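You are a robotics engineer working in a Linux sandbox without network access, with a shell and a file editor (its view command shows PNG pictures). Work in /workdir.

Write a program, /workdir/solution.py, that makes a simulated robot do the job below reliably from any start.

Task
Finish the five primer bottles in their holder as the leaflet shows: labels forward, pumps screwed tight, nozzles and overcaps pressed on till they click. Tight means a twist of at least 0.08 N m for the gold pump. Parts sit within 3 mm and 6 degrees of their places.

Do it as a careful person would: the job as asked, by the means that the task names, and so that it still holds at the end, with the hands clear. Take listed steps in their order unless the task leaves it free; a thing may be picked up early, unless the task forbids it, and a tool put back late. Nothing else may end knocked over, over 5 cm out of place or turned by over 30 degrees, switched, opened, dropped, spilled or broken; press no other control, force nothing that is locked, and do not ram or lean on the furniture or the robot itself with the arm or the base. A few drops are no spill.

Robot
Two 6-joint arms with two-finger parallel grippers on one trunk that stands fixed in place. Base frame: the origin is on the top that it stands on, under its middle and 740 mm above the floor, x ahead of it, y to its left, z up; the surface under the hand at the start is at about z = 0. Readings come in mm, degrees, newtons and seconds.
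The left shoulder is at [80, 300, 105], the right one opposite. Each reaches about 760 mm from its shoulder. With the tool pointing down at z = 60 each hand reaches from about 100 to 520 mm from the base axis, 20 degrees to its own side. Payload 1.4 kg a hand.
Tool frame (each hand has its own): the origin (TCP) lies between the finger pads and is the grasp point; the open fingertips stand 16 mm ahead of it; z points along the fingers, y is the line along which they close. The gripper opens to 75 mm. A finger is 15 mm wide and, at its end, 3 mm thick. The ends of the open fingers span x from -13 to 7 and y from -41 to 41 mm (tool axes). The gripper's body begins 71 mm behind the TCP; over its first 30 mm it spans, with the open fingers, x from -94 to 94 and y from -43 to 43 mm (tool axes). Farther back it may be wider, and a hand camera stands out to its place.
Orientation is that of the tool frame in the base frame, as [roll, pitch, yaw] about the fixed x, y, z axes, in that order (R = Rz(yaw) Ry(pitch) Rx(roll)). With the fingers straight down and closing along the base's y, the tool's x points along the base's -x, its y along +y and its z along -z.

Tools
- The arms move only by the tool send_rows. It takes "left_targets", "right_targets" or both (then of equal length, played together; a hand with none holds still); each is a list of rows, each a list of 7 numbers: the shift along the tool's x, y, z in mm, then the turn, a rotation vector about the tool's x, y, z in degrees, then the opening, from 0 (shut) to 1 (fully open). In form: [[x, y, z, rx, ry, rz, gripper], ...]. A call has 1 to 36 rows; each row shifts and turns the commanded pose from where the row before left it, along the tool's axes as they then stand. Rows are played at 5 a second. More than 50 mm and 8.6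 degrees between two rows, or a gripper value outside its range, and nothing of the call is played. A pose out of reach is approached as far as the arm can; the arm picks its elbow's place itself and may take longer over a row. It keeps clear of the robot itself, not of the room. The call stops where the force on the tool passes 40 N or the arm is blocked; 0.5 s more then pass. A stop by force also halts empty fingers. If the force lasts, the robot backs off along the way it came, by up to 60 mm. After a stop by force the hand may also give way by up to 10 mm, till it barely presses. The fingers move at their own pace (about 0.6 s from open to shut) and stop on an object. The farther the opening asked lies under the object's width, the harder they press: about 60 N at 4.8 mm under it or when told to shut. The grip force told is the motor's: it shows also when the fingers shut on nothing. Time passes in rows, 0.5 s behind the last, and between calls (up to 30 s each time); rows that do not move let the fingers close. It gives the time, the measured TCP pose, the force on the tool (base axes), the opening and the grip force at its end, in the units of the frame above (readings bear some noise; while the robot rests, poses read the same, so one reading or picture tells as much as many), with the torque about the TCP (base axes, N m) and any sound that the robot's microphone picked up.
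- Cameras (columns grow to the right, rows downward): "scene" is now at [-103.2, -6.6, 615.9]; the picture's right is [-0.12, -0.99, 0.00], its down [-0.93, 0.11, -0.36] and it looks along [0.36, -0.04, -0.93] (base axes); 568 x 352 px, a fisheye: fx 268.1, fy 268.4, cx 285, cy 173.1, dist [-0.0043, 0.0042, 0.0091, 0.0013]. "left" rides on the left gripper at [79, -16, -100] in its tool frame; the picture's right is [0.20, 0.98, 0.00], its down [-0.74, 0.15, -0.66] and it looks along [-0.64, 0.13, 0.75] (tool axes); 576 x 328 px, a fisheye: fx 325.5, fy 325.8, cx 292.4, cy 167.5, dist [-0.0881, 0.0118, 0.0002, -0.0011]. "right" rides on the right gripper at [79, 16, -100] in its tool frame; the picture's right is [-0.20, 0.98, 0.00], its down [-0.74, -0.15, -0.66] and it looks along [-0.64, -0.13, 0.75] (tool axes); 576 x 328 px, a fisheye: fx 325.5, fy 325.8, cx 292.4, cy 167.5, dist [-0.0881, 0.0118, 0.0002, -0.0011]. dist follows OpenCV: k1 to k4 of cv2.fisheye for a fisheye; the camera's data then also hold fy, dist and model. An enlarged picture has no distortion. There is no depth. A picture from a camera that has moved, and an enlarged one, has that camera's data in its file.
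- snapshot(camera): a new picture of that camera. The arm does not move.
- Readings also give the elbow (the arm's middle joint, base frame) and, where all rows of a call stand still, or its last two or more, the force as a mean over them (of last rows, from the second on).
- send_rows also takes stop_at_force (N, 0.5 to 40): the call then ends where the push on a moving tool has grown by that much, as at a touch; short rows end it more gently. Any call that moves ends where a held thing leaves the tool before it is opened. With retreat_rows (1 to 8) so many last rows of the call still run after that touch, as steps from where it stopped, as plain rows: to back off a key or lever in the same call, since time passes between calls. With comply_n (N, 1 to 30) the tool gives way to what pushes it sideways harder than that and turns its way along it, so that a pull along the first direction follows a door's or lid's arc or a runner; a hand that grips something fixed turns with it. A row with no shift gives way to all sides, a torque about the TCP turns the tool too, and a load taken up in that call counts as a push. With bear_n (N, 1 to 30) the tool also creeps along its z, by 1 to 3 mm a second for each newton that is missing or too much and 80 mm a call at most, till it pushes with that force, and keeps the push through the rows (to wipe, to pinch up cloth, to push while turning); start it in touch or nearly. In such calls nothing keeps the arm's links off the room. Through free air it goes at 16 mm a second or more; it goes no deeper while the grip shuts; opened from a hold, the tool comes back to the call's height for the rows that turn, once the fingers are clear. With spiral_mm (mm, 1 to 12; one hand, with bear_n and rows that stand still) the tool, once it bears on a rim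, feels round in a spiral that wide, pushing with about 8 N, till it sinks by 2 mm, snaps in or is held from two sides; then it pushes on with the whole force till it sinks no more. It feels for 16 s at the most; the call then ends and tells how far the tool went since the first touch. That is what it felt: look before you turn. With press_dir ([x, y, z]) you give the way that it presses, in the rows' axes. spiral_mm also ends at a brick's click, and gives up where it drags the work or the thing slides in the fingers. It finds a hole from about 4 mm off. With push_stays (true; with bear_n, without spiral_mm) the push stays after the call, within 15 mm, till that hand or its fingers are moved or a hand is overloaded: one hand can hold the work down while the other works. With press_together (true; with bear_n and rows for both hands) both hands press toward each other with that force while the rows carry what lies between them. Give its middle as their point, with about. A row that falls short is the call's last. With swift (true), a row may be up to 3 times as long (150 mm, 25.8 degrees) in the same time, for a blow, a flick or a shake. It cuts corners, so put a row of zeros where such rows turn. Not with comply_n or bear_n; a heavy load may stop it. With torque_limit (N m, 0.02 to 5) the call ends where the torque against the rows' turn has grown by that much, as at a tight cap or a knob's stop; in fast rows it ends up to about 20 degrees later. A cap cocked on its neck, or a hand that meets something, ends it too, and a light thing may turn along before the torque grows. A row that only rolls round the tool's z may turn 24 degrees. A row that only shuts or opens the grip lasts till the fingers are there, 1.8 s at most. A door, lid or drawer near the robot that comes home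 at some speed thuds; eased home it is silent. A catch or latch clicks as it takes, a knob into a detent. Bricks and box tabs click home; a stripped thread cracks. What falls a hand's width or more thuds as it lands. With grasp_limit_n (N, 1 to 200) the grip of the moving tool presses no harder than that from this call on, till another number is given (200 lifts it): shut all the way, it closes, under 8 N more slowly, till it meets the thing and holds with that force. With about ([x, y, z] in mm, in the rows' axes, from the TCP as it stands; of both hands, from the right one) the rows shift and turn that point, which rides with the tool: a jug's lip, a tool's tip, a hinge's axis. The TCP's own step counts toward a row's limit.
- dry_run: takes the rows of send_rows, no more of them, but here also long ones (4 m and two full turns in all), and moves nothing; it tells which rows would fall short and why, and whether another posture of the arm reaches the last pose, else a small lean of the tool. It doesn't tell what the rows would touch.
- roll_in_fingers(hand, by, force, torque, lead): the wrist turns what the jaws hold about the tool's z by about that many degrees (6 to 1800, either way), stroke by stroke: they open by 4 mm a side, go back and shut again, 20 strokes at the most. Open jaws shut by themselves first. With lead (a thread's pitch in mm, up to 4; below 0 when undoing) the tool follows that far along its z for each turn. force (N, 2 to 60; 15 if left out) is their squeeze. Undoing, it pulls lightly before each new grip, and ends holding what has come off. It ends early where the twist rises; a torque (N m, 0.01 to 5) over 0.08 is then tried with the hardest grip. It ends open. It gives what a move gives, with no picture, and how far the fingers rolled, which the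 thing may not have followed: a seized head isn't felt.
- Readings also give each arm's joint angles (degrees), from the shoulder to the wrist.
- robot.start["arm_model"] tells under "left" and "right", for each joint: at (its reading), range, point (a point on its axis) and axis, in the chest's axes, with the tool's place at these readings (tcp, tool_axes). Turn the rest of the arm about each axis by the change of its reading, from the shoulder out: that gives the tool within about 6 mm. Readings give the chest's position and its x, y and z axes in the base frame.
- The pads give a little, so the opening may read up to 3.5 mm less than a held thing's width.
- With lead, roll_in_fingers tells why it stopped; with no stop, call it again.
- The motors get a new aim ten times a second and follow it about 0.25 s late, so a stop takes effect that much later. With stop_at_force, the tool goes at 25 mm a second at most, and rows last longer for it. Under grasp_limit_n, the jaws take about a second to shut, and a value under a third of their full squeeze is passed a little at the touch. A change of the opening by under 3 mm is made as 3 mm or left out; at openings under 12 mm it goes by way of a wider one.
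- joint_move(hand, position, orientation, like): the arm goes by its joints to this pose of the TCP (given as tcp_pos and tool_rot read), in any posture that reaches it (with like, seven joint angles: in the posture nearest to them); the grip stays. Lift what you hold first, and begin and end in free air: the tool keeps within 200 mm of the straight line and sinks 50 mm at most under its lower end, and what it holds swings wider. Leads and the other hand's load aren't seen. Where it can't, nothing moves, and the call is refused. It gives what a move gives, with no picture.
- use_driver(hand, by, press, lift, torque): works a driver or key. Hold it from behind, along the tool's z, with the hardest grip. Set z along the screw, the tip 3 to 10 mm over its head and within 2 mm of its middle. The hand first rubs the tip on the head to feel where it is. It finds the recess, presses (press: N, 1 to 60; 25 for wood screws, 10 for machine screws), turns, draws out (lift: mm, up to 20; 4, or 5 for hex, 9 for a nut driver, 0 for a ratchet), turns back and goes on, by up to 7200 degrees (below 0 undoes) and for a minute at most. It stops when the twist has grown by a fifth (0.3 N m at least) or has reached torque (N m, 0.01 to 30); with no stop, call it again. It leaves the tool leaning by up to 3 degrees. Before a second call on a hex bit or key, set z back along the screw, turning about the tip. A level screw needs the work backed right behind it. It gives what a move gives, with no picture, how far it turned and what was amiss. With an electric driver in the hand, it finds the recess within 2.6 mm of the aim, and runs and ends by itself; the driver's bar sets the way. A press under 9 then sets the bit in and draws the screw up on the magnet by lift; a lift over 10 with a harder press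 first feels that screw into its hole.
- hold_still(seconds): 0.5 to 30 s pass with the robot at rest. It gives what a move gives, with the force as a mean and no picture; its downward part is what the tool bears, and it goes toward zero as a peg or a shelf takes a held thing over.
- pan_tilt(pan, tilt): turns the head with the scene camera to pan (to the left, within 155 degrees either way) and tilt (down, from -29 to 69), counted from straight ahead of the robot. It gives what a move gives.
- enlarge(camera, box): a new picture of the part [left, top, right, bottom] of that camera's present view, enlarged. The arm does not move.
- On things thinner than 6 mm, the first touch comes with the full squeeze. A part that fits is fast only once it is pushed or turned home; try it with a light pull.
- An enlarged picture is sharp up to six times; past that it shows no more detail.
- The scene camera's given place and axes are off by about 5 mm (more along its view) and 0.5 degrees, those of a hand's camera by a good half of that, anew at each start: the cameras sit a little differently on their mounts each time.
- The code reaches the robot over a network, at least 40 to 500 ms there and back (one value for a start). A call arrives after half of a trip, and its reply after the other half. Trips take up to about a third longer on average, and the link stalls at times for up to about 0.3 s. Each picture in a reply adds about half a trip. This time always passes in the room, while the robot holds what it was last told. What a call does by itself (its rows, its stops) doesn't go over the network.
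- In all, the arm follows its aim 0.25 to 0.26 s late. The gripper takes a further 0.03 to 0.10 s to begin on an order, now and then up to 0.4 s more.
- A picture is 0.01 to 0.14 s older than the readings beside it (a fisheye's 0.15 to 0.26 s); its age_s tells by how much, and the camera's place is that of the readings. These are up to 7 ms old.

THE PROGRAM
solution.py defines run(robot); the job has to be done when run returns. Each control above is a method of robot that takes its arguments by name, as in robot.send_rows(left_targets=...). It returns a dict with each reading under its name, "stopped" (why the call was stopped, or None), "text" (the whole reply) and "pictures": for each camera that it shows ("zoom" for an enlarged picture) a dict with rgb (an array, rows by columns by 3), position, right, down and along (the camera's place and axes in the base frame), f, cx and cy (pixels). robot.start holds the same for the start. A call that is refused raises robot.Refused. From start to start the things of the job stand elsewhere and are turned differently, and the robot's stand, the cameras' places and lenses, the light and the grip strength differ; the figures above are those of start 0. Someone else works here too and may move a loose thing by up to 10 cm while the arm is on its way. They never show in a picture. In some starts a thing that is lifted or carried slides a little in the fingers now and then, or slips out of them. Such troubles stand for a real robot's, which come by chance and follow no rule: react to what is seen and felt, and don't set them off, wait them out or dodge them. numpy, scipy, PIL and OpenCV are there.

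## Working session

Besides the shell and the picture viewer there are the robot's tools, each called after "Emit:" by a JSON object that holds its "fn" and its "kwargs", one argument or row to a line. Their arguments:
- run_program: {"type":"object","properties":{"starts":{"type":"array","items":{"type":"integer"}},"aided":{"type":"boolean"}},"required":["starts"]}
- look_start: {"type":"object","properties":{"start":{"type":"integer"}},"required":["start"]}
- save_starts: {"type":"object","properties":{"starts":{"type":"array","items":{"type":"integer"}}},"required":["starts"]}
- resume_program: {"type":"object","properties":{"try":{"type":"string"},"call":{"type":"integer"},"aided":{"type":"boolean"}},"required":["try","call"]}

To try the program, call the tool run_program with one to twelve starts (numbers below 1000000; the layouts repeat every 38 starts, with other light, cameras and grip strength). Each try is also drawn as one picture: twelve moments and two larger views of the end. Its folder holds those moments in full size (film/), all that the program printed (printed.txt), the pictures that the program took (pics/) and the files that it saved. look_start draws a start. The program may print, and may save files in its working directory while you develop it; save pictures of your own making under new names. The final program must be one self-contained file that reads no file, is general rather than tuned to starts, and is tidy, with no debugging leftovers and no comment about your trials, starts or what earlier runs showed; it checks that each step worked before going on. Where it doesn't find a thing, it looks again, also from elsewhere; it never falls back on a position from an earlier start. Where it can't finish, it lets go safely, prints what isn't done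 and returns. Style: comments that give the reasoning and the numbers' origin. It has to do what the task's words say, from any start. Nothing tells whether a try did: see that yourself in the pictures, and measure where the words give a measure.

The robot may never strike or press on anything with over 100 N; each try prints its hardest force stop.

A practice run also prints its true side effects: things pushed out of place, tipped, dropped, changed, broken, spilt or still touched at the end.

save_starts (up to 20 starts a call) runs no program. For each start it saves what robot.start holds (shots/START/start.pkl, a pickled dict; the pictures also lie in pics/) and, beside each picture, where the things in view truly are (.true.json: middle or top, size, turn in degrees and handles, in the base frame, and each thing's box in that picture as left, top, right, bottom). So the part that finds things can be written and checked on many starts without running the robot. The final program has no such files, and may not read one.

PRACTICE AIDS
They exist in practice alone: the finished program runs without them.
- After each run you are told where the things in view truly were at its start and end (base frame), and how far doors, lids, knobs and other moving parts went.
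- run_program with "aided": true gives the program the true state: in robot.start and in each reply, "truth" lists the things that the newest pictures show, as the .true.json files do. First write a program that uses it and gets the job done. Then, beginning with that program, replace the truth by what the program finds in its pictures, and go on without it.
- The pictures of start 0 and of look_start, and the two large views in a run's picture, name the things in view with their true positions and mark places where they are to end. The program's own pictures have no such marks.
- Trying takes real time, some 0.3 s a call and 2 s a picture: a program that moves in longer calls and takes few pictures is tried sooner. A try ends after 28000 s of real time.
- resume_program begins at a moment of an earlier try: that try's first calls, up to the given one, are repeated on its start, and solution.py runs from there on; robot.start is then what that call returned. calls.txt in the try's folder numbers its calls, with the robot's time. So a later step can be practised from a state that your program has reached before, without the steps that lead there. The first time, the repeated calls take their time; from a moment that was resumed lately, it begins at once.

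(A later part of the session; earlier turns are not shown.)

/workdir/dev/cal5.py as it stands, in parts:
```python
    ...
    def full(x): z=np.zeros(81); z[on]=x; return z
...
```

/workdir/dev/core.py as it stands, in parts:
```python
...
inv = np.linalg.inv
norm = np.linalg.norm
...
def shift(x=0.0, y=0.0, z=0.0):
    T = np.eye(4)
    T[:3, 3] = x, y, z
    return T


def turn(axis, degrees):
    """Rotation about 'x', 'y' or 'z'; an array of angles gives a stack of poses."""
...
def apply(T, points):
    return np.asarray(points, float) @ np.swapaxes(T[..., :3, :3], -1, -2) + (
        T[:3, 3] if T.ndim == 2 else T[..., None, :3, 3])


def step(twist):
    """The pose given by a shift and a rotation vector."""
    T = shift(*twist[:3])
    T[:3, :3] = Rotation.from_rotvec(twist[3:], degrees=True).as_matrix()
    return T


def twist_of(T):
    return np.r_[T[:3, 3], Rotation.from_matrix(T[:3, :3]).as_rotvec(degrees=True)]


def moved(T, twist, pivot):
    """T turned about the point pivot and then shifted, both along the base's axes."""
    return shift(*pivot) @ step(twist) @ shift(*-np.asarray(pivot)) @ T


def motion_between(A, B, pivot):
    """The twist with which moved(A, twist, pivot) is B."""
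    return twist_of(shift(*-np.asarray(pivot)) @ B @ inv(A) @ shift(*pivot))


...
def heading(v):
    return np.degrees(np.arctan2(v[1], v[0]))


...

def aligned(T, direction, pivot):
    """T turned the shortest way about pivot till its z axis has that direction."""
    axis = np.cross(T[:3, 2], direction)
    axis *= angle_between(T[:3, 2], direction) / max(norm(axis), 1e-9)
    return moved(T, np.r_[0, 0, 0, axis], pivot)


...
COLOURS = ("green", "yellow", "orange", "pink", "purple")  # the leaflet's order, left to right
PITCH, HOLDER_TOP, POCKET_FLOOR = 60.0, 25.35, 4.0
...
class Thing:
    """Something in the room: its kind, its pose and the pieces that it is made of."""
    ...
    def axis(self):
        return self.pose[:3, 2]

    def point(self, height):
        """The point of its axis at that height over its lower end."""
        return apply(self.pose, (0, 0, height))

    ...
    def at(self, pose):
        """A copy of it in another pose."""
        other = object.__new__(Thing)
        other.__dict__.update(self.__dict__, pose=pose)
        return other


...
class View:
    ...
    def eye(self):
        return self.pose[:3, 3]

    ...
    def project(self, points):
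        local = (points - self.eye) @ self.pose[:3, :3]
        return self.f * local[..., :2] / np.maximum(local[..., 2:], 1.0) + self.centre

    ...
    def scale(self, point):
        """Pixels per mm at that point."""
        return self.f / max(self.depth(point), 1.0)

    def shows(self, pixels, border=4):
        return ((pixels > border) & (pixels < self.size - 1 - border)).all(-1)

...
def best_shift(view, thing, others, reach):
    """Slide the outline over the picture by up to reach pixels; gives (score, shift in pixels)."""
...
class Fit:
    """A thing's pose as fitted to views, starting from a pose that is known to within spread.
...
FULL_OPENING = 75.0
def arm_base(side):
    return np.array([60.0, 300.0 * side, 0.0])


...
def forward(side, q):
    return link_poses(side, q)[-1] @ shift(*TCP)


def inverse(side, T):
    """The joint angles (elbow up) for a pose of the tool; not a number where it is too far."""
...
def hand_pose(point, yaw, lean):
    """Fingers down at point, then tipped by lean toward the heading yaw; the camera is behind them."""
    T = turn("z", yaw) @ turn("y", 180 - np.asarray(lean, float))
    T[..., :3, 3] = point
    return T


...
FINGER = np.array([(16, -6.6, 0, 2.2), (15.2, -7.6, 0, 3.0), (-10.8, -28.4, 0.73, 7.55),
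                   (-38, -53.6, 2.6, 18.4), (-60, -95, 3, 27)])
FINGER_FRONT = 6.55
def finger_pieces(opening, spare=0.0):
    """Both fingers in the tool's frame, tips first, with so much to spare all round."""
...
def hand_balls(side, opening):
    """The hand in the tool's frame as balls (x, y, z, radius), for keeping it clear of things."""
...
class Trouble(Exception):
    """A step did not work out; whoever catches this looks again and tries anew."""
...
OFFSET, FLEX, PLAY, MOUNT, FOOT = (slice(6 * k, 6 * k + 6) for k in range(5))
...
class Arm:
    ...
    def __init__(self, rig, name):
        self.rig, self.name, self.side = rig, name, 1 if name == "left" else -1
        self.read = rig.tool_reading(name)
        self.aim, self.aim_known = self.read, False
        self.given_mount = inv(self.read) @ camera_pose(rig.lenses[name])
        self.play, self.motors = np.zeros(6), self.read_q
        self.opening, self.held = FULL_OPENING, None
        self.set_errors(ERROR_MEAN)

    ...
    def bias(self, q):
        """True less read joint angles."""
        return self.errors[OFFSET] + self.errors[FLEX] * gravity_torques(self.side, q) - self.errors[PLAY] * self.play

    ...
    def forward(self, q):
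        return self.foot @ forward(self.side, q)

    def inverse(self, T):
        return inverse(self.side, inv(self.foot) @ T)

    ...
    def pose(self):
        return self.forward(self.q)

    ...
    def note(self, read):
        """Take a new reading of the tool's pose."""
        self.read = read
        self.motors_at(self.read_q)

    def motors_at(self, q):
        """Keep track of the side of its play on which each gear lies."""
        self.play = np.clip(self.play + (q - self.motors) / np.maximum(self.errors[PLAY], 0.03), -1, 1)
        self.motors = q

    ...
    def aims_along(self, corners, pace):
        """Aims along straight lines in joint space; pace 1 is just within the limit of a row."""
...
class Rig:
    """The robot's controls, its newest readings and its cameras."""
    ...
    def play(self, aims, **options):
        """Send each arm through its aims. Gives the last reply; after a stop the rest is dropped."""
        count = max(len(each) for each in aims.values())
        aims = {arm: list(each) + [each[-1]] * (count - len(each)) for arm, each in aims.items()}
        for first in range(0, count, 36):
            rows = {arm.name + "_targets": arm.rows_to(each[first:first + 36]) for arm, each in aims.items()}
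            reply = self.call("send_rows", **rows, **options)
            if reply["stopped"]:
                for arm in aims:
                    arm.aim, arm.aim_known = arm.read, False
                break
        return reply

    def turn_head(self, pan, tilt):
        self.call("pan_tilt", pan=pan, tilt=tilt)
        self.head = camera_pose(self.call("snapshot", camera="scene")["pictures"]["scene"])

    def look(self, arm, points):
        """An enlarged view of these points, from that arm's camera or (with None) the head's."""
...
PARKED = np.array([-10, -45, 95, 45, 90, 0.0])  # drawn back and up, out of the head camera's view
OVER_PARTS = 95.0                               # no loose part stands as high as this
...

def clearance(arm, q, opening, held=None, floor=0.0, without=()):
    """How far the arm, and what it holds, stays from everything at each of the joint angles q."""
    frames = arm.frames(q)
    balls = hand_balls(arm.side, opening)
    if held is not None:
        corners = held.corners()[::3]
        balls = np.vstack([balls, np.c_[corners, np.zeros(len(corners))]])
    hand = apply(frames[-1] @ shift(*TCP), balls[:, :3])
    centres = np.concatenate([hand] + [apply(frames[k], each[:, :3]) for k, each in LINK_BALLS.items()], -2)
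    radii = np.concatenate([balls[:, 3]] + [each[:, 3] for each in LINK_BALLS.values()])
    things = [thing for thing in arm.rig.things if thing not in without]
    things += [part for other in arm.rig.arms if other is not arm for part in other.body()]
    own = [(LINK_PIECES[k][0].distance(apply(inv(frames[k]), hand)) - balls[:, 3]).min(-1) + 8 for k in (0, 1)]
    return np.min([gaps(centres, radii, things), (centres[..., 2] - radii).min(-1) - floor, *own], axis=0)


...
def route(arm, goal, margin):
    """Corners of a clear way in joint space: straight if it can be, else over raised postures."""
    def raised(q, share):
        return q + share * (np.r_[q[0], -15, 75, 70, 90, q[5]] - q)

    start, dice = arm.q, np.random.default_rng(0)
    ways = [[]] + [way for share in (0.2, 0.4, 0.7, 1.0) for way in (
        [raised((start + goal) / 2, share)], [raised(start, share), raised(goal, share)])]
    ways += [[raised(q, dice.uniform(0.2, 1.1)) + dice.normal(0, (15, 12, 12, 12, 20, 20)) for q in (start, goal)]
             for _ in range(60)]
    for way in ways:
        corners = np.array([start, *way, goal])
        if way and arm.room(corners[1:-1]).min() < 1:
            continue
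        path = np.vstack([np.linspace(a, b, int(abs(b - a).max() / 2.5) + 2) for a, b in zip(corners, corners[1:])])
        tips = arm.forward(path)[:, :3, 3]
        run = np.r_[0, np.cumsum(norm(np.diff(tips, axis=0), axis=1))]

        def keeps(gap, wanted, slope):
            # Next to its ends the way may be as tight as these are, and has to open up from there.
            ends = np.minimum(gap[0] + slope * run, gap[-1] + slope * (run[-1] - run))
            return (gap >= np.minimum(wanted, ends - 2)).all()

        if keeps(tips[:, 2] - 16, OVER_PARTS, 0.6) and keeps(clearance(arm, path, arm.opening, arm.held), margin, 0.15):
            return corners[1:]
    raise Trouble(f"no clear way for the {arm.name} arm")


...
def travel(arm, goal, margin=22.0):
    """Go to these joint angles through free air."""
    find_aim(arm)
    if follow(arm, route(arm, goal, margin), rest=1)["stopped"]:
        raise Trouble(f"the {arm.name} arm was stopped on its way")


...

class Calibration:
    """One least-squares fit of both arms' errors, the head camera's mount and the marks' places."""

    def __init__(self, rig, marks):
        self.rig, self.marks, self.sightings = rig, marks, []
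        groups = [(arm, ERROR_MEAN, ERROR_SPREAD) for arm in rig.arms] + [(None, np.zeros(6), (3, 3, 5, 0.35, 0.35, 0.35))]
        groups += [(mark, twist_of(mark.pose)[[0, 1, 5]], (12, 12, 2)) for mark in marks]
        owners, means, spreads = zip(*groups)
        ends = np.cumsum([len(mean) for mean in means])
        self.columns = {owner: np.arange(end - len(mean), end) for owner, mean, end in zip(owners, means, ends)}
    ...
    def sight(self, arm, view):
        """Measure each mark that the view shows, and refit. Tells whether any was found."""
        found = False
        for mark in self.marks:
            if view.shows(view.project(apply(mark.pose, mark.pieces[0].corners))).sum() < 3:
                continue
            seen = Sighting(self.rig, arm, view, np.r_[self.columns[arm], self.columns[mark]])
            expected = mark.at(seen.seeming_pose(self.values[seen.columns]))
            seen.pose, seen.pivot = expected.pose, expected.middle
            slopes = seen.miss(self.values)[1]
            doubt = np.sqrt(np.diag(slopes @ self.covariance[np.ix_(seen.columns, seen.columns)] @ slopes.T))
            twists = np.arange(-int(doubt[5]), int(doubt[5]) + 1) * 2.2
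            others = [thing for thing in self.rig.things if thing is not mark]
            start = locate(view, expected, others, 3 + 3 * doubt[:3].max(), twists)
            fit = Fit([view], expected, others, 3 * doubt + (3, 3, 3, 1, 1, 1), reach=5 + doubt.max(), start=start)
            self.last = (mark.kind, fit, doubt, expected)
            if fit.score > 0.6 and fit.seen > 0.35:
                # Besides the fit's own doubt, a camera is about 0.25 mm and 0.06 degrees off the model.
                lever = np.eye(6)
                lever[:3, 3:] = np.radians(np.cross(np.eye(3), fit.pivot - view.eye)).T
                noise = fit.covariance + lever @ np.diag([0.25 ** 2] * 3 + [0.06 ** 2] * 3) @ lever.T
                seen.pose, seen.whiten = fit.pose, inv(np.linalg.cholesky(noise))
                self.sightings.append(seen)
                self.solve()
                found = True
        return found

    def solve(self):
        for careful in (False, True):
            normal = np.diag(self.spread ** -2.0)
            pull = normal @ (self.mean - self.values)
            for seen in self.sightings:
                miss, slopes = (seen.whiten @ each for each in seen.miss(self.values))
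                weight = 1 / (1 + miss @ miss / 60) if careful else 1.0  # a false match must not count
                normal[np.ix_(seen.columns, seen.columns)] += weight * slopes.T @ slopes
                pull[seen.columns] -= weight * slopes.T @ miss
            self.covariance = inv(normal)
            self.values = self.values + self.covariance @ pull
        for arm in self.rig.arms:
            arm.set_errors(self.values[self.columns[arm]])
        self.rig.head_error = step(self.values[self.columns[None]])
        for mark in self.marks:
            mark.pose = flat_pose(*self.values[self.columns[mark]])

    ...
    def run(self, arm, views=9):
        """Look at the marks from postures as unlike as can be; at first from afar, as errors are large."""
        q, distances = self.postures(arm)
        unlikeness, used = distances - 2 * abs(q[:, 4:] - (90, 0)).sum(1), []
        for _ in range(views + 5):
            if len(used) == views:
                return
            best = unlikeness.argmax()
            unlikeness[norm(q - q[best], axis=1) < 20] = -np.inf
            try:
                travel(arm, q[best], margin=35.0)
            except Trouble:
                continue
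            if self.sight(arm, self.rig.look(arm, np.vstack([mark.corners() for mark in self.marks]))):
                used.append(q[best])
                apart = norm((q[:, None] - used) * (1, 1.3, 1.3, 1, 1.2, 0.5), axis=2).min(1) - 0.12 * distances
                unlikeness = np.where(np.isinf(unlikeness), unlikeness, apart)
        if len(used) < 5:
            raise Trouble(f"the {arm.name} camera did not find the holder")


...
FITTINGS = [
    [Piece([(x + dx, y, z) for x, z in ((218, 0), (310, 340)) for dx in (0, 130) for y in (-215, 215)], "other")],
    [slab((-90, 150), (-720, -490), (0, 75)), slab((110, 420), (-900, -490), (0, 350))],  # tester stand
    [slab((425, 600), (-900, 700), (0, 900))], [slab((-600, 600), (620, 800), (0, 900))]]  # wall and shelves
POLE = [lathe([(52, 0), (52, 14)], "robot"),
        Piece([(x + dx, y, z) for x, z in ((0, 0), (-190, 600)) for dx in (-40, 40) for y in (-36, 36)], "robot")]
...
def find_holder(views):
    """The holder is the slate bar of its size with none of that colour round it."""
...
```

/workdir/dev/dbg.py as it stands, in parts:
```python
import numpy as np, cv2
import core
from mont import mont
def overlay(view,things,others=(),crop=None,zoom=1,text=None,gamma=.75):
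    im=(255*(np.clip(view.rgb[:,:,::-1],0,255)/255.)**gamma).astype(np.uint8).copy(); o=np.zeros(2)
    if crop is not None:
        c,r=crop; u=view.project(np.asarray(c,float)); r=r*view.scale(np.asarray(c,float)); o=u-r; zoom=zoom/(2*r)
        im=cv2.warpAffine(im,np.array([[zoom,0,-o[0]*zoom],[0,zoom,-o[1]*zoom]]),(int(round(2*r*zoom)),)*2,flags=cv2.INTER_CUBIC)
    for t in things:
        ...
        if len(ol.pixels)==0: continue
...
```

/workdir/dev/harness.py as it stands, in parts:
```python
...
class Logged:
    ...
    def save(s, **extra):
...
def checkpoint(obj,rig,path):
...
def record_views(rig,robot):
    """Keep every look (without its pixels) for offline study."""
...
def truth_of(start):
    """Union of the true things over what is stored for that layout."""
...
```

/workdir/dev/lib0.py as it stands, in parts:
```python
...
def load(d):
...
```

```bash
cd /workdir/dev; cat > t20.py <<'EOF'
from core import *
import pickle,glob,collections
np.set_printoptions(precision=2,suppress=True,linewidth=200)
R=collections.defaultdict(list)
for d in sorted(glob.glob('../runs/013_*')):
    for tag,name,goal,aim,read,clock,F in pickle.load(open(d+'/extra.pkl','rb'))['out']:
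        s=1 if name=='left' else -1
        if tag.endswith('-6'): goal=shift(z=-6)@goal
        e=read[:3,3]-goal[:3,3]; az=heading(goal[:3,3]-arm_base(s)); e=apply(turn('z',-az),e)
        R[tag].append(np.r_[e,inverse(s,read)-inverse(s,aim)])
for t,v in R.items():
    if t in('away','above'): continue
    v=np.array(v); h=np.hypot(v[:,0],v[:,1]); print(t,len(v),'mean',v[:,:3].mean(0),'sd',v[:,:3].std(0),'xy med/90/max',np.percentile(h,[50,90,100]),'lag',v[:,3:].mean(0),v[:,3:].std(0))
EOF
python t20.py
```

```text
a0 24 mean [-0.06 -0.13  0.27] sd [0.71 0.86 0.83] xy med/90/max [1.08 1.62 1.69] lag [-0.01  0.13 -0.21  0.23  0.08  0.01] [0.15 0.19 0.24 0.19 0.21 0.21]
a1 24 mean [-0.13  0.02 -0.32] sd [0.38 0.49 0.83] xy med/90/max [0.6  0.95 1.02] lag [ 0.02  0.15 -0.16  0.22  0.11  0.05] [0.21 0.2  0.28 0.24 0.26 0.27]
a2 24 mean [-0.01  0.03 -0.27] sd [0.42 0.44 0.5 ] xy med/90/max [0.48 0.97 1.13] lag [ 0.02  0.17 -0.13  0.2   0.08  0.04] [0.16 0.25 0.34 0.28 0.21 0.25]
a3 24 mean [-0.07  0.02 -0.23] sd [0.46 0.31 0.84] xy med/90/max [0.5  0.86 0.94] lag [0.02 0.08 0.03 0.05 0.06 0.04] [0.16 0.2  0.32 0.27 0.17 0.23]
a4 24 mean [ 0.04  0.02 -0.1 ] sd [0.46 0.52 0.71] xy med/90/max [0.52 1.17 1.47] lag [-0.    0.    0.14 -0.07  0.01 -0.  ] [0.15 0.18 0.34 0.29 0.14 0.2 ]
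a-6 24 mean [0.29 0.02 1.18] sd [0.73 0.45 1.16] xy med/90/max [0.75 1.35 1.82] lag [-0.02  0.05 -0.2   0.2   0.01 -0.01] [0.14 0.15 0.27 0.2  0.13 0.2 ]
b0 24 mean [-0.   -0.26  0.08] sd [0.61 1.19 0.95] xy med/90/max [0.93 2.3  3.11] lag [-0.03  0.16 -0.2   0.21 -0.01 -0.01] [0.19 0.17 0.26 0.23 0.22 0.25]
b1 24 mean [ 0.21 -0.04 -0.03] sd [0.65 0.63 1.01] xy med/90/max [0.72 1.3  1.9 ] lag [-0.08  0.24 -0.28  0.25 -0.03 -0.04] [0.19 0.21 0.25 0.19 0.23 0.25]
b2 24 mean [-0.19  0.04 -0.12] sd [0.7  0.49 0.84] xy med/90/max [0.66 1.31 1.49] lag [-0.04  0.16 -0.16  0.17 -0.03 -0.03] [0.15 0.17 0.29 0.21 0.17 0.2 ]
b3 24 mean [0.04 0.25 0.33] sd [0.53 0.51 0.92] xy med/90/max [0.58 1.16 1.59] lag [-0.02  0.14 -0.21  0.2   0.01 -0.02] [0.17 0.17 0.28 0.25 0.14 0.17]
b-6 24 mean [-0.05  0.12  0.18] sd [0.51 0.55 1.  ] xy med/90/max [0.69 1.14 1.45] lag [-0.03  0.16 -0.19  0.22 -0.   -0.03] [0.15 0.17 0.28 0.26 0.14 0.17]
c0 24 mean [-0.19 -0.09 -0.45] sd [0.74 0.68 0.62] xy med/90/max [0.9  1.65 1.83] lag [-0.02  0.02  0.07 -0.02  0.02 -0.05] [0.12 0.15 0.21 0.13 0.09 0.18]
c1 24 mean [ 0.02  0.02 -0.12] sd [0.66 0.53 0.57] xy med/90/max [0.8  1.26 1.51] lag [ 0.01  0.05  0.07 -0.02  0.05  0.03] [0.14 0.18 0.26 0.19 0.09 0.19]
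c2 24 mean [-0.05 -0.08  0.12] sd [0.5  0.35 0.59] xy med/90/max [0.49 0.88 1.22] lag [-0.03  0.06  0.03  0.03 -0.01 -0.04] [0.12 0.13 0.21 0.19 0.08 0.15]
c3 24 mean [-0.06  0.01  0.01] sd [0.47 0.38 0.48] xy med/90/max [0.5  0.85 1.09] lag [ 0.01 -0.01  0.1  -0.02  0.04  0.01] [0.15 0.13 0.21 0.18 0.1  0.2 ]
c-6 24 mean [0.36 0.11 1.31] sd [0.69 0.42 0.92] xy med/90/max [0.86 1.24 1.55] lag [ 0.01  0.05 -0.26  0.23  0.05  0.01] [0.15 0.12 0.28 0.2  0.11 0.2 ]
```

```bash
cd /workdir/dev; ls -lt t*.py | head -5; cat t16.py | head -60; ls ../runs/012_start0 ../pics
```

```text
-rw-r--r-- 1 agent agent  770 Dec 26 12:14 t20.py
-rw-r--r-- 1 agent agent 1429 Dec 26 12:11 t16.py
-rw-r--r-- 1 agent agent 1890 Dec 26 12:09 t15.py
-rw-r--r-- 1 agent agent 1163 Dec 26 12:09 t14.py
-rw-r--r-- 1 agent agent 2082 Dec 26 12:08 t13.py
from core import *
from harness import *
np.set_printoptions(precision=2,suppress=True,linewidth=220)
for st in (0,1,3,7):
    log=pickle.load(open(f'../runs/012_start{st}/log.pkl','rb')); aim={}; D=[]
    for e in log:
        if e['name']=='joint_move' and 'refused' not in e:
            T=shift(*e['args']['position']); T[:3,:3]=Rotation.from_euler('xyz',e['args']['orientation'],degrees=True).as_matrix(); aim[e['args']['hand']]=T
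        if e['name']=='send_rows':
            for h,s in(('left',1),('right',-1)):
                if h+'_targets' in e['args'] and h in aim:
                    Q=[inverse(s,aim[h])]
                    for r in e['args'][h+'_targets']: aim[h]=aim[h]@step(r[:6]); Q.append(inverse(s,aim[h]))
                    T=shift(*e['reply'][h+'_tcp_pos']); T[:3,:3]=Rotation.from_euler('xyz',e['reply'][h+'_tool_rot'],degrees=True).as_matrix()
                    if len(Q)>5 and abs(Q[-2]-Q[-3]).max()>.5 and abs(Q[-1]-Q[-2]).max()<.01: D.append((Q[-2]-Q[-3],inverse(s,T)-Q[-1],norm(T[:3,3]-aim[h][:3,3]),gravity_torques(s,Q[-1])))
    v=np.array([d[0] for d in D]); e=np.array([d[1] for d in D]); lag=-e*np.sign(v)
    print(st,len(D),'lag',np.median(lag,0),'sd',1.48*np.median(abs(lag-np.median(lag,0)),0),'mean e',e.mean(0),'tcp',np.percentile([d[2] for d in D],[50,90]))
    for j in (0,1,2,3): o=np.argsort(v[:,j]); print('   j',j,np.c_[v[o,j],e[o,j]][::3].T.round(1).tolist()) if st==1 else 0
../pics:
a.png
b.png
l1.png
l2.png
m0.png
m1.png

../runs/012_start0:
calls.txt
extra.pkl
film
film.png
log.pkl
pics
printed.txt
solution.py
start.pkl
```

```bash
cd /workdir/dev; cat t15.py | head -30; cat > t21.py <<'EOF'
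from core import *
from harness import *
np.set_printoptions(precision=1,suppress=True,linewidth=220)
log=pickle.load(open(f'../runs/012_start0/log.pkl','rb')); aim={}
for e in log:
    if e['name']=='joint_move' and 'refused' not in e:
        T=shift(*e['args']['position']); T[:3,:3]=Rotation.from_euler('xyz',e['args']['orientation'],degrees=True).as_matrix(); aim[e['args']['hand']]=T
    if e['name']=='send_rows':
        for h,s in(('left',1),('right',-1)):
            if h+'_targets' in e['args'] and h in aim:
                Q=[]
                for r in e['args'][h+'_targets']: aim[h]=aim[h]@step(r[:6]); Q.append(inverse(s,aim[h]))
                T=shift(*e['reply'][h+'_tcp_pos']); T[:3,:3]=Rotation.from_euler('xyz',e['reply'][h+'_tool_rot'],degrees=True).as_matrix()
                d=norm(T[:3,3]-aim[h][:3,3])
                if d>5: print(e['n'],h,len(Q),round(d,1),Q[-1],inverse(s,T),e['reply']['stopped'],e['reply']['text'][:200].replace('\n',' | '))
EOF
python t21.py | head -12; cat ../runs/012_start0/printed.txt | head
```

```text
from bundle import *
from harness import *
from dbg import *
np.set_printoptions(precision=2,suppress=True,linewidth=220)
def make(g,w):
    xb0,t0,z1,t1,t2,xb2,e0,xf2,ch,xb1,e1,e2,zb=g; xf=6.5; front=lambda z:xf+(xf2-xf)*(16-z)/54; out=[]
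    for s in(1,-1):
        row=lambda z,t,b,e:[(front(z),s*(w/2+e),z),(b,s*(w/2+e),z),(front(z),s*(w/2+t),z),(b,s*(w/2+e+1),z)]
        out+=[Piece(row(16,t0-ch,xb0+1,e0)+row(16-ch,t0,xb0+1,e0)+[(xb0,s*(w/2+e0),16-zb)]+row(z1,t1,xb1,e1),'dark'),Piece(row(z1,t1,xb1,e1)+row(-38,t2,xb2,e2),'dark'),Piece(row(-37,t2,xb2,e2)+row(-80,t2+20,-90,e2),'dark',traced=False)]
    return out
g=[-7,3,-10,7.1,17,-55,0,6.5,1,-28,.3,1,.5]; G=[]
for st in (0,1,3,7):
    V,X=load_views(f'../runs/012_start{st}',lambda r:r['tag']=='finger' and r['width']>10)
    for v in V:
        v.robot_parts=[]; v.pose=X['mounts'][v.name][1]; v=shrink(v,np.array([0,0,10.]),4.5) if not setattr(v,'w',v.width) else None
        G.append(dict(views=[v],pose=np.eye(4),st=st))
    for x,v in zip(G[-len(V):],V): x.update(args=(v.width,),name=v.name)
for x in G:
    th=Thing('x',np.eye(4),make(g,*x['args'])); v=x['views'][0]; sc,px=best_shift(v,th,[],7*v.scale(th.point(10)))
    s=shift(*v.pose[:3,:2]@px/v.scale(th.point(10))); f=Fit([v],th,[],[2,2,2,.3,.3,.3],reach=8,start=s,pivot=v.eye); x['pose']=f.pose; x['pose0']=np.eye(4)
r=measure(make,g,[3,1,6,2,5,8,.3,.5,.5,6,1,2,1],G,[2,2,2,.3,.3,.3],rounds=((9,4),(6,2),(4,1),(2.5,.6))); print(r)
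for x in G[:12]:
    v=x['views'][0]; th=Thing('x',x['pose'],make(r[0],*x['args'])); f=Fit([v],th,[],[2,2,2,.3,.3,.3],reach=3)
    print(x['st'],x['name'],x['args'],apply(x['pose'],(0,0,10))-(0,0,10),twist_of(x['pose'])[3:],'%.2f'%f.score)
mont([overlay(x['views'][0],[Thing('x',x['pose'],make(r[0],*x['args']))],[],gamma=.5) for x in G[6:12]],6,'../pics/a.png',330)
print(np.mean([apply(x['pose'],(0,0,10))-(0,0,10) for x in G],0))
17 left 10 5.6 [ 30.5  19.9  72.3  79.3  78.6 -96.9] [ 30.9  18.9  72.9  79.5  79.  -96.3] None clock: 23.2 | left_tcp_pos: [403.9, 107.0, 165.2] | left_tool_rot: [170.0, 9.8, 51.1] | left_ft_force: [-2.4, 1.6, -1.3] | left_wrist_torque: [0.01, -0.03, 0.0] | left_gripper_width: 75.0 | left_finger_force: 0.1
77 right 29 22.4 [ 81.3  -0.1 122.3  53.5  91.5  57. ] [ 81.9  -2.3 119.3  58.1  93.6  49.9] None clock: 167.3 | left_tcp_pos: [275.6, 338.7, 437.6] | left_tool_rot: [168.8, 87.1, 179.1] | left_ft_force: [-0.2, -0.6, 0.1] | left_wrist_torque: [-0.02, 0.0, 0.02] | left_gripper_width: 75.0 | left_finger_force: 
79 right 15 25.7 [ 71.   10.2 109.8  60.4  94.7 -53.3] [ 72.4   8.4 106.5  64.   96.4 -59.1] None clock: 171.8 | left_tcp_pos: [275.7, 338.7, 437.6] | left_tool_rot: [168.8, 87.1, 179.1] | left_ft_force: [-0.1, -0.3, 0.2] | left_wrist_torque: [-0.05, 0.01, 0.01] | left_gripper_width: 75.0 | left_finger_force:
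81 right 27 37.2 [ 29.9   1.4 101.9  71.9  84.9 108.2] [ 33.4   5.3  91.1  77.1  86.1 103.9] None clock: 178.8 | left_tcp_pos: [275.7, 338.7, 437.6] | left_tool_rot: [168.8, 87.1, 179.0] | left_ft_force: [0.6, 0.2, -0.1] | left_wrist_torque: [-0.02, 0.0, 0.02] | left_gripper_width: 75.0 | left_finger_force: 0
83 right 9 35.4 [ 20.  -13.9 115.6  79.1  86.5  38.1] [ 22.9  -9.  105.4  82.6  87.4  33.8] None clock: 182.1 | left_tcp_pos: [275.7, 338.7, 437.5] | left_tool_rot: [168.7, 87.1, 179.0] | left_ft_force: [-0.4, 1.0, 1.2] | left_wrist_torque: [0.01, 0.03, 0.01] | left_gripper_width: 75.0 | left_finger_force: 0
85 right 9 49.5 [ -2.6  -9.1 111.8  77.9  93.2 -44.2] [  2.9  -3.8 100.8  81.3  93.1 -45.8] None clock: 185.4 | left_tcp_pos: [275.7, 338.7, 437.5] | left_tool_rot: [168.7, 87.1, 179.0] | left_ft_force: [-0.5, -0.9, -0.9] | left_wrist_torque: [0.0, 0.02, 0.0] | left_gripper_width: 75.0 | left_finger_force: 0
87 right 9 63.6 [  -3.7    8.5   94.2   72.9   94.6 -105.6] [   2.3   14.2   80.1   78.8   94.5 -106.5] None clock: 188.7 | left_tcp_pos: [275.7, 338.7, 437.5] | left_tool_rot: [168.7, 87.1, 178.9] | left_ft_force: [0.2, -0.9, 0.3] | left_wrist_torque: [-0.02, -0.01, 0.04] | left_gripper_width: 75.0 | left_finger_force:
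89 right 19 44.1 [ -9.7 -44.9  95.8  41.   89.9  -0.7] [ -5.8 -38.8  89.3  39.1  86.5  -0.8] None clock: 194.0 | left_tcp_pos: [275.7, 338.7, 437.5] | left_tool_rot: [168.6, 87.1, 178.9] | left_ft_force: [0.3, -0.5, -1.1] | left_wrist_torque: [-0.01, 0.03, 0.04] | left_gripper_width: 75.0 | left_finger_force:
no clear way for the left arm
no clear way for the left arm
no clear way for the left arm
no clear way for the left arm
no clear way for the left arm
no clear way for the left arm
Traceback (most recent call last):
```

```bash
cd /workdir/dev; cat > t21.py <<'EOF'
from core import *
from harness import *
np.set_printoptions(precision=1,suppress=True,linewidth=220)
log=pickle.load(open(f'../runs/012_start0/log.pkl','rb')); aim={}
for e in log:
    if e['name']=='joint_move' and 'refused' not in e:
        T=shift(*e['args']['position']); T[:3,:3]=Rotation.from_euler('xyz',e['args']['orientation'],degrees=True).as_matrix(); aim[e['args']['hand']]=T
    if e['name']=='send_rows':
        for h,s in(('left',1),('right',-1)):
            if h+'_targets' in e['args'] and h in aim:
                Q=[]
                for r in e['args'][h+'_targets']: aim[h]=aim[h]@step(r[:6]); Q.append(np.r_[inverse(s,aim[h]),aim[h][:3,3]])
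                if e['n'] in (76,77): print(e['n'],np.array(Q)[::2]); print(e['reply']['text'])
EOF
python t21.py; sed -n 70,80p ../runs/012_start0/calls.txt | cut -c1-200
```

```text
76 [[ -28.1   -0.9  113.    72.    93.4  -28.7  230.7 -426.3   96.9]]
clock: 160.6
left_tcp_pos: [275.6, 338.7, 437.6]
left_tool_rot: [168.9, 87.1, 179.2]
left_ft_force: [0.2, -0.7, 0.9]
left_mean force: [-0.18, -0.41, 0.45]
left_wrist_torque: [-0.01, 0.03, 0.02]
left_gripper_width: 75.0
left_finger_force: 0.1
left_joint angles: [-9.4, -45.4, 0.0, 95.5, 42.8, 90.9, -0.5]
left_elbow: [-106.0, 273.0, 289.8]
right_tcp_pos: [231.8, -424.2, 97.9]
right_tool_rot: [-179.0, -5.0, -179.5]
right_ft_force: [0.0, -0.5, 0.8]
right_mean force: [0.3, -0.11, 0.08]
right_wrist_torque: [-0.02, 0.0, -0.05]
right_gripper_width: 75.0
right_finger_force: 0.1
right_joint angles: [-27.6, -1.1, 0.0, 113.0, 72.1, 93.3, -28.1]
right_elbow: [73.0, -307.1, 369.2]
right joints allow a turn about the tool's z of: [160.0, -90.0]
chest position: [0.1, 0.1, 105.0]
chest axes: [[1.0, 0.0, 0.0], [0.0, 1.0, 0.0], [0.0, 0.0, 1.0]]
head pan, tilt: [-30.1, 58.0]
77 [[ -27.    -3.3  109.8   71.    90.7  -25.   253.4 -421.5  115. ]
 [ -24.6   -8.2  103.2   69.1   85.1  -17.4  294.4 -406.2  161.7]
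 [ -22.2  -13.2   96.4   67.1   79.4   -9.5  324.6 -382.8  221.6]
 [ -19.8  -18.4   89.5   65.1   73.6   -1.5  338.2 -351.2  292.1]
 [ -17.3  -23.6   82.4   63.1   67.6    6.7  329.8 -312.6  368.6]
 [   1.5  -21.9   87.    65.9   74.1    7.8  323.8 -241.5  322. ]
 [  19.8  -20.2   91.4   68.7   80.3    8.9  293.8 -179.1  279.1]
 [  37.3  -18.5   95.7   71.3   86.3   10.   247.6 -133.9  241.3]
 [  54.3  -16.9   99.8   73.9   92.1   11.   194.8 -108.7  209.4]
 [  70.5  -15.4  103.8   76.3   97.7   12.   144.  -101.7  183.5]
 [  86.2  -14.   107.6   78.7  103.    12.9  100.7 -108.2  163.7]
 [  84.8  -10.   111.8   71.4   99.7   25.6   88.9  -86.6  129.3]
 [  83.4   -6.   116.    64.3   96.4   38.2   78.5  -67.7   95.5]
 [  82.    -2.1  120.2   57.1   93.2   50.8   69.9  -51.9   62.7]
 [  81.3   -0.1  122.3   53.5   91.5   57.    66.3  -45.1   46.9]]
clock: 167.3
left_tcp_pos: [275.6, 338.7, 437.6]
left_tool_rot: [168.8, 87.1, 179.1]
left_ft_force: [-0.2, -0.6, 0.1]
left_wrist_torque: [-0.02, 0.0, 0.02]
left_gripper_width: 75.0
left_finger_force: 0.1
left_joint angles: [-9.4, -45.4, 0.0, 95.5, 42.8, 90.9, -0.5]
left_elbow: [-106.0, 273.0, 289.8]
right_tcp_pos: [71.9, -52.0, 67.4]
right_tool_rot: [178.6, 5.9, -148.2]
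right_ft_force: [0.0, 0.1, 0.5]
right_wrist_torque: [0.02, -0.01, 0.01]
right_gripper_width: 75.0
right_finger_force: 0.1
right_joint angles: [81.9, -2.3, 0.0, 119.3, 58.1, 93.6, 49.8]
right_elbow: [61.2, -290.0, 369.2]
right hand out of reach, approached as far as the arm can: row 28 (row 28: the arm would meet the robot's body; short by 19.0 mm and 7.0 degrees)
right joints allow a turn about the tool's z of: [30.0, 0.0]
chest position: [0.1, 0.1, 105.0]
chest axes: [[1.0, 0.0, 0.0], [0.0, 1.0, 0.0], [0.0, 0.0, 1.0]]
head pan, tilt: [-30.1, 58.0]
70 153.4 s send_rows
71 153.8 s enlarge
72 155.9 s send_rows
73 156.3 s enlarge
74 158.4 s send_rows
75 158.8 s enlarge
76 160.6 s send_rows
77 167.3 s send_rows
78 167.7 s enlarge
79 171.8 s send_rows
80 172.2 s enlarge
```

```bash
cd /workdir/dev
python - <<'EOF'
import re
def sub(f,a,b):
    s=open(f).read(); assert s.count(a)==1,(f,a,s.count(a)); open(f,'w').write(s.replace(a,b))
f='src/p4_robot.py'
sub(f,"self.opening, self.held = FULL_OPENING, None\n","self.opening = FULL_OPENING\n        self.held = self.hold = None  # the part in the fingers, and its pose in the tool's frame\n")
sub(f,"""        self.motors_at(self.read_q)

""","""        self.motors_at(self.read_q)
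        if self.held:
            self.held.pose = self.pose @ self.hold

""")
sub(f,'''            if reply["stopped"]:
                for arm in aims:
                    arm.aim, arm.aim_known = arm.read, False
                break
        return reply
''','''            if "out of reach" in reply["text"]:
                reply["stopped"] = "out of reach"
            if reply["stopped"] or "bear_n" in options or "comply_n" in options:
                for arm in aims:
                    arm.aim, arm.aim_known = arm.read, False
            if reply["stopped"]:
                break
        return reply

    def besides(self, *things):
        return [thing for thing in self.things if thing not in things]
''')
f='src/p1_geometry.py'
sub(f,"def aligned(",'''def around(point, radius):
    return point + radius * np.vstack([np.eye(3), -np.eye(3)])


def aligned(''')
f='src/p5_motion.py'
sub(f,"""def clearance(arm, q, opening, held=None, floor=0.0, without=()):""","""def carried_points(arm):
    return apply(arm.hold @ inv(arm.held.pose), arm.held.corners()[::3]) if arm.held else np.zeros((0, 3))


def clearance(arm, q, opening, carried=(), floor=0.0, without=()):""")
sub(f,'''    """How far the arm, and what it holds, stays from everything at each of the joint angles q."""
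    frames = arm.frames(q)
    balls = hand_balls(arm.side, opening)
    if held is not None:
        corners = held.corners()[::3]
        balls = np.vstack([balls, np.c_[corners, np.zeros(len(corners))]])
''','''    """How far the arm, with the points that it carries, stays from everything at each of the joint angles q."""
    frames = arm.frames(q)
    balls = np.vstack([hand_balls(arm.side, opening)] + [np.r_[point, 0] for point in carried])
''')
sub(f,"things = [thing for thing in arm.rig.things if thing not in without]","things = arm.rig.besides(arm.held, *without)")
sub(f,"    start, dice = arm.q, np.random.default_rng(0)\n","    start, dice, carried = arm.q, np.random.default_rng(0), carried_points(arm)\n")
sub(f,"""        tips = arm.forward(path)[:, :3, 3]
        run = np.r_[0, np.cumsum(norm(np.diff(tips, axis=0), axis=1))]
""","""        tools = arm.forward(path)
        run = np.r_[0, np.cumsum(norm(np.diff(tools[:, :3, 3], axis=0), axis=1))]
        lowest = apply(tools, np.vstack([carried, (0, 0, 16)]))[..., 2].min(1)
""")
sub(f,"if keeps(tips[:, 2] - 16, OVER_PARTS, 0.6) and keeps(clearance(arm, path, arm.opening, arm.held), margin, 0.15):","if keeps(lowest, OVER_PARTS, 0.6) and keeps(clearance(arm, path, arm.opening, carried), margin, 0.15):")
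open(f,'a').write('''

def glide(arm, T, stride=12.0, rest=1, steady=False, **options):
    """Move the tool straight to T, by stride mm a row.

    With steady, each joint keeps the lead that its aim has now, so that those that have no
    need to move stay where friction holds them.
    """
    start = arm.pose
    twist = motion_between(start, T, start[:3, 3])
    count = int(max(norm(twist[:3]) / stride, norm(twist[3:]) / 5)) + 1
    path = arm.inverse(np.array([moved(start, twist * k / count, start[:3, 3]) for k in range(1, count + 1)]))
    if arm.room(path).min() < -1:
        raise Trouble(f"the {arm.name} arm cannot go straight there")
    lead = (inverse(arm.side, arm.aim) - arm.read_q) * steady
    aims = [forward(arm.side, q - arm.bias(q) + lead) for q in path]
    return arm.rig.play({arm: aims + aims[-1:] * rest}, **options)


def settle(arm, T, tolerance, point=(0, 0, 8), tries=6):
    """Correct the aim till that point of the tool is where T puts it; height counts half.

    Friction makes each correction land about 0.5 mm off at random, so this may take a few.
    """
    for _ in range(tries):
        miss = motion_between(arm.pose, T, apply(arm.pose, point))
        if norm(miss[:3] * (1, 1, 0.5)) < tolerance and norm(miss[3:]) < 0.8:
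            return
        aim = forward(arm.side, inverse(arm.side, arm.aim) + 0.85 * (arm.inverse(T) - arm.q))
        if not norm(twist_of(inv(arm.aim) @ aim) / (40, 40, 40, 7, 7, 7)) < 1 or arm.rig.play({arm: [aim] * 2})["stopped"]:
            raise Trouble(f"the {arm.name} arm does not follow")


def set_opening(arm, opening, **options):
    arm.opening = opening
    return arm.rig.play({arm: [arm.aim] * 2}, **options)
''')
f='src/p6_calibration.py'
sub(f,'''class Calibration:
''','''class FingerSighting(Sighting):
    """A view of the hand's own open fingers, which tells how its camera sits."""

    def __init__(self, arm, view, columns):
        self.arm, self.columns, self.believed = arm, columns[MOUNT], view.pose

    def seeming_pose(self, values):
        return self.believed @ inv(self.arm.given_mount @ step(values))


class Calibration:
''')
sub(f,"            self.last = (mark.kind, fit, doubt, expected)\n","")
sub(f,'''    def solve(self):
''','''    def sight_fingers(self, arm):
        fingers = Thing("fingers", arm.pose, finger_pieces(arm.width))
        tips = apply(arm.pose, (0, 0, 8))
        view = self.rig.look(arm, around(tips, 62))
        view.robot_parts = []
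        pixels = best_shift(view, fingers, [], 7 * view.scale(tips))[1]
        start = shift(*view.pose[:3, :2] @ pixels / view.scale(tips)) @ fingers.pose
        fit = Fit([view], fingers, [], (4, 4, 4, 1, 1, 1), reach=8, pivot=tips, start=start)
        if fit.score > 0.75:
            seen = FingerSighting(arm, view, self.columns[arm])
            noise = fit.covariance + np.diag([0.15 ** 2] * 3 + [0.3 ** 2] * 3)
            seen.pose, seen.pivot, seen.whiten = fit.pose, tips, inv(np.linalg.cholesky(noise))
            self.sightings.append(seen)
            self.solve()
        return fit.score > 0.75

    def solve(self):
''')
sub(f,"        unlikeness, used = distances - 2 * abs(q[:, 4:] - (90, 0)).sum(1), []\n","        unlikeness, used, finger_views = distances - 2 * abs(q[:, 4:] - (90, 0)).sum(1), [], 0\n")
sub(f,"                used.append(q[best])\n","                used.append(q[best])\n                if len(used) > 2 and finger_views < 3:\n                    finger_views += self.sight_fingers(arm)\n")
EOF
cat > src/p8_grasps.py <<'EOF'


# ======================================================================================
# Choosing how to take a part and put it down
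# ======================================================================================

class Handling:
    """How a kind of part is held and fitted."""

    def __init__(self, width, height, depth, squeeze, stroke):
        self.width = width      # across the place where it is held
        self.height = height    # of that place over the part's lower end
        self.depth = depth      # of that place along the tool's z; the fingertips end at 16
        self.squeeze = squeeze  # the grip's force
        self.stroke = stroke    # how far it goes straight down into or onto what takes it

    @property
    def opening(self):
        return self.width + 13


HANDLING = {colour: Handling(34.0, 47.0, 5.0, 30.0, HOLDER_TOP - POCKET_FLOOR) for colour in COLOURS}
HANDLING["pump"] = Handling(25.0, 61.0, 8.5, 30.0, 76.0)
HANDLING["nozzle"] = Handling(15.9, 8.0, 10.0, 25.0, 7.0)
HANDLING["overcap"] = Handling(25.6, 19.0, 8.0, 15.0, 24.0)
LEANS = np.array([0, 8, -8, 16, -16, 23, -23, 29, -29, 35, -35])


def raised(T, height):
    return shift(z=height) @ T


def stands(part):
    return abs(part.axis[2]) > 0.8


def grasp_at(part, yaw, lean):
    """The tool's pose for taking the part, drawn back as far as the fingertips need over the bench."""
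    how = HANDLING[part.kind]
    T = hand_pose(part.point(how.height), yaw, lean) @ shift(z=-how.depth)
    lowest = apply(T, [(FINGER_FRONT, 0, 16), (FINGER[1, 1], 0, 15.2)])[..., 2].min(-1)
    T[..., 2, 3] += np.maximum(2.2 - lowest, 0)
    return T


def grasp_yaws(part):
    """Headings of the hand with which the pads meet the part squarely."""
    if not stands(part):
        return heading(part.axis) + np.array([0, 180])
    if part.kind in COLOURS:
        return heading(part.pose[:3, 0]) + np.arange(0, 360, 90)
    return np.arange(0, 360, 12)


def rate(arm, poses, opening, rise, without=()):
    """How good each tool pose is for coming straight down on it from rise above; below 0 it won't do."""
    q = arm.inverse(np.array([raised(poses, height) for height in (0, rise / 2, rise)]))
    room = arm.room(q).min(0)
    score = np.full(room.shape, -99.0)
    within = room > 2
    if within.any():
        # The bench's height is known far better than any thing's place, so it needs less of a gap.
        gap = clearance(arm, q[:, within], opening, floor=-9.0, without=without).min(0)
        score[within] = np.where(gap > 2.5, np.minimum(gap, 11) + 0.35 * np.minimum(room[within], 14), gap - 2.5)
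    return score


def placings(part, hold, goal):
    """The tool's poses that bring a part, held so, to goal or to a pose that is as good."""
    spins = np.arange(0, 360, 180 if part.kind in COLOURS else 10)
    return goal @ turn("z", spins) @ inv(hold)


def rate_placings(arm, part, hold, goal, without):
    how = HANDLING[part.kind]
    poses = placings(part, hold, goal)
    return poses, rate(arm, poses, how.width + 8, how.stroke + 10, without)


def direct_plans(arm, part, goal, without=()):
    """Grasps with which this arm brings the part to goal in one go: (score, yaw, lean), best first."""
    how = HANDLING[part.kind]
    yaws, leans = (each.ravel() for each in np.meshgrid(grasp_yaws(part), LEANS))
    poses = grasp_at(part, yaws, leans)
    scores = rate(arm, poses, how.opening, 30, [part]) - 0.06 * abs(leans)
    plans, known = [], {}
    for k in np.flatnonzero(scores > -2):
        # On a round part that stands, all headings give the same hold.
        key = (leans[k], 0 if stands(part) and part.kind not in COLOURS else round(yaws[k] - yaws[0]) % (180 if stands(part) else 360))
        if key not in known:
            known[key] = rate_placings(arm, part, inv(poses[k]) @ part.pose, goal, [part, *without])[1].max()
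        if known[key] > 0 and scores[k] + 0.06 * abs(leans[k]) > 0:
            plans.append((scores[k] + known[key], yaws[k], leans[k]))
    return sorted(plans, reverse=True)
EOF
python build.py; cat > exp_cal.py <<'EOF'
"""Common start of experiments: calibrate, and take the parts from the stored truth."""
from core import *
from harness import *
import os,warnings; warnings.simplefilter('ignore')
np.set_printoptions(precision=1,suppress=True,linewidth=200)
LOG=None
def log(*a):
    global LOG
    if LOG is None: LOG=open('log.txt','w')
    print(*a,file=LOG,flush=True)
def truth_parts(st):
    parts=[]
    for t in truth_of(st):
        k=t['name'].split(); k=k[0] if k[-1]=='bottle' else k[-1]; c=np.array(t['centre'],float)
        if k=='pump': parts.append(Thing(k,shift(*c)@turn('z',t['yaw']+90)@turn('y',90)@shift(z=-43)))
        else: parts.append(Thing(k,shift(c[0],c[1],0)@turn('z',t['yaw']+90)))
    return parts
def setup(robot):
    st=int(os.getcwd().split('start')[-1]); g=Rig(robot); record_views(g,robot)
    g.play({a:a.aims_along([PARKED],1) for a in g.arms})
    sq=np.array([(1,1,0),(1,-1,0),(-1,1,0),(-1,-1,0)])
    g.turn_head(0,58); v=g.look(None,np.array([300,50,0])+sq*(100,480,0))
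    H=find_holder([v]); H.pose=Fit([v],H,[],[10,10,.01,.01,.01,3],reach=8).pose
    K=Thing('rack',H.pose@shift(60,-240))
    g.things=[H,K,Thing('robot',np.eye(4),POLE)]+[Thing('other',H.pose,p) for p in FITTINGS]
    cal=Calibration(g,[H,K]); robot.tag='cal'
    for pan in (30,0,-30):
        g.turn_head(pan,58); cal.sight(None,g.look(None,np.vstack([H.corners(),K.corners()])))
    parts=truth_parts(st); g.things+=parts
    for a in g.arms:
        cal.run(a,9); travel(a,PARKED)
    g.cal,g.H,g.K,g.parts=cal,H,K,parts
    robot.tag='survey'; V=[]
    for pan,pts in((38,[(400,370),(130,340)]),(0,[(450,0),(170,0)]),(-38,[(400,-370),(130,-340)])):
        g.turn_head(pan,56)
        for p in pts: V.append(g.look(None,around(np.array([*p,0.]),190)))
    for p in parts:
        if p.kind=='pump':
            vs=[v for v in V if v.shows(v.project(p.middle),20)]; best=None
            for tw in (0,180):
                t=p.at(moved(p.pose,(0,0,0,0,0,tw),p.middle)); f=Fit(vs,t,g.besides(p),(4,4,1,.5,.5,5),reach=7)
                if best is None or f.score>best.score: best=f
            p.pose=best.pose
    log('sightings',[(type(s).__name__[0],s.arm and s.arm.name[0]) for s in cal.sightings])
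    log('rack',twist_of(inv(H.pose)@K.pose),'holder',twist_of(H.pose))
    for a in g.arms: log(a.name,a.errors[OFFSET],a.errors[MOUNT],a.errors[FOOT])
    log('checkpoint at call',robot.n)
    checkpoint(g,g,'rig.pkl')
    return g
EOF
cat > ../solution.py <<'EOF'
import sys; sys.path.insert(0,'/workdir/dev')
from exp_cal import *
def run(robot):
    robot=Logged(robot)
    try:
        g=setup(robot)
        for kind in COLOURS+('pump',):
            for p in g.parts:
                if p.kind==kind:
                    t0=time.time(); goal=g.H.pose@shift(0,120-60*(COLOURS.index(kind) if kind in COLOURS else 2),POCKET_FLOOR)
                    log(kind,p.middle,[(a.name,np.array(direct_plans(a,p,goal)[:1])) for a in g.arms],round(time.time()-t0,2))
    finally: robot.save(views=robot.views)
EOF
python - <<'EOF'
from exp_cal import *
st=pickle.load(open('../runs/012_start1/start.pkl','rb'))
class R: start=st
g=Rig(R()); H=Thing('holder',shift(300,50)); g.things=[H]+truth_parts(1)
for a in g.arms: a.note(forward(a.side,PARKED))
for p in g.things[1:]:
    t0=time.time(); goal=H.pose@shift(0,0,4+{'nozzle':79,'overcap':69}.get(p.kind,0))
    print(p.kind,p.middle,[(a.name,np.array(direct_plans(a,p,goal)[:1])) for a in g.arms],round(time.time()-t0,2))
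EOF
```

```text
green [385.  267.   37.9] [('left', array([[31.8, 69. ,  0. ]])), ('right', array([], dtype=float64))] 0.08
yellow [457.  328.   37.9] [('left', array([[ 31.8, 278. ,   0. ]])), ('right', array([], dtype=float64))] 0.07
orange [425.  185.   37.9] [('left', array([[ 31.8, 235. ,   0. ]])), ('right', array([], dtype=float64))] 0.07
pink [ 93.  152.   37.9] [('left', array([[31.8, 38. ,  0. ]])), ('right', array([[ 30.8, 128. ,  16. ]]))] 0.12
purple [476.   42.   37.9] [('left', array([[ 30.8, 336. ,  16. ]])), ('right', array([[ 30.1, 426. ,  29. ]]))] 0.06
pump [ 454. -131.   12.] [('left', array([[ 25.2, 350. ,  35. ]])), ('right', array([[ 26.7, 350. ,  29. ]]))] 0.04
overcap [ 308. -248.   15.] [('left', array([[ 28.9, 300. ,  35. ]])), ('right', array([[ 30.8, 348. ,  16. ]]))] 0.15
pump [ 260. -140.   13.] [('left', array([], dtype=float64)), ('right', array([], dtype=float64))] 0.03
overcap [ 250. -298.   15.] [('left', array([], dtype=float64)), ('right', array([[ 30.8, 324. ,  16. ]]))] 0.13
pump [ 530. -260.   12.] [('left', array([], dtype=float64)), ('right', array([[ 30.1, 353. ,  29. ]]))] 0.03
nozzle [280. 313.   7.] [('left', array([[ 31.3, 348. ,   8. ]])), ('right', array([], dtype=float64))] 0.18
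overcap [426. -77.  15.] [('left', array([[ 30.4, 348. ,  23. ]])), ('right', array([[ 30.8, 348. ,  16. ]]))] 0.29
pump [386.  83.  12.] [('left', array([], dtype=float64)), ('right', array([[ 30.1, 109. ,  29. ]]))] 0.1
overcap [421.  -6.  15.] [('left', array([[ 30.8, 336. ,  16. ]])), ('right', array([[ 30.8, 336. ,  16. ]]))] 0.36
pump [168. -94.  12.] [('left', array([[ 28.7, 195. ,  35. ]])), ('right', array([[ 23.,  15., -23.]]))] 0.12
nozzle [370. 173.   7.] [('left', array([[ 30.4, 276. , -16. ]])), ('right', array([[28.9, 12. , 35. ]]))] 0.27
nozzle [ 68. -62.   7.] [('left', array([[ 31.3, 348. ,   8. ]])), ('right', array([[ 30.8, 348. ,  16. ]]))] 0.35
nozzle [214.   7.   7.] [('left', array([[ 31.3, 348. ,   8. ]])), ('right', array([[ 30.8, 348. ,  16. ]]))] 0.42
nozzle [212. 131.   7.] [('left', array([[ 31.3, 348. ,   8. ]])), ('right', array([[ 30.8, 144. ,  16. ]]))] 0.39
```

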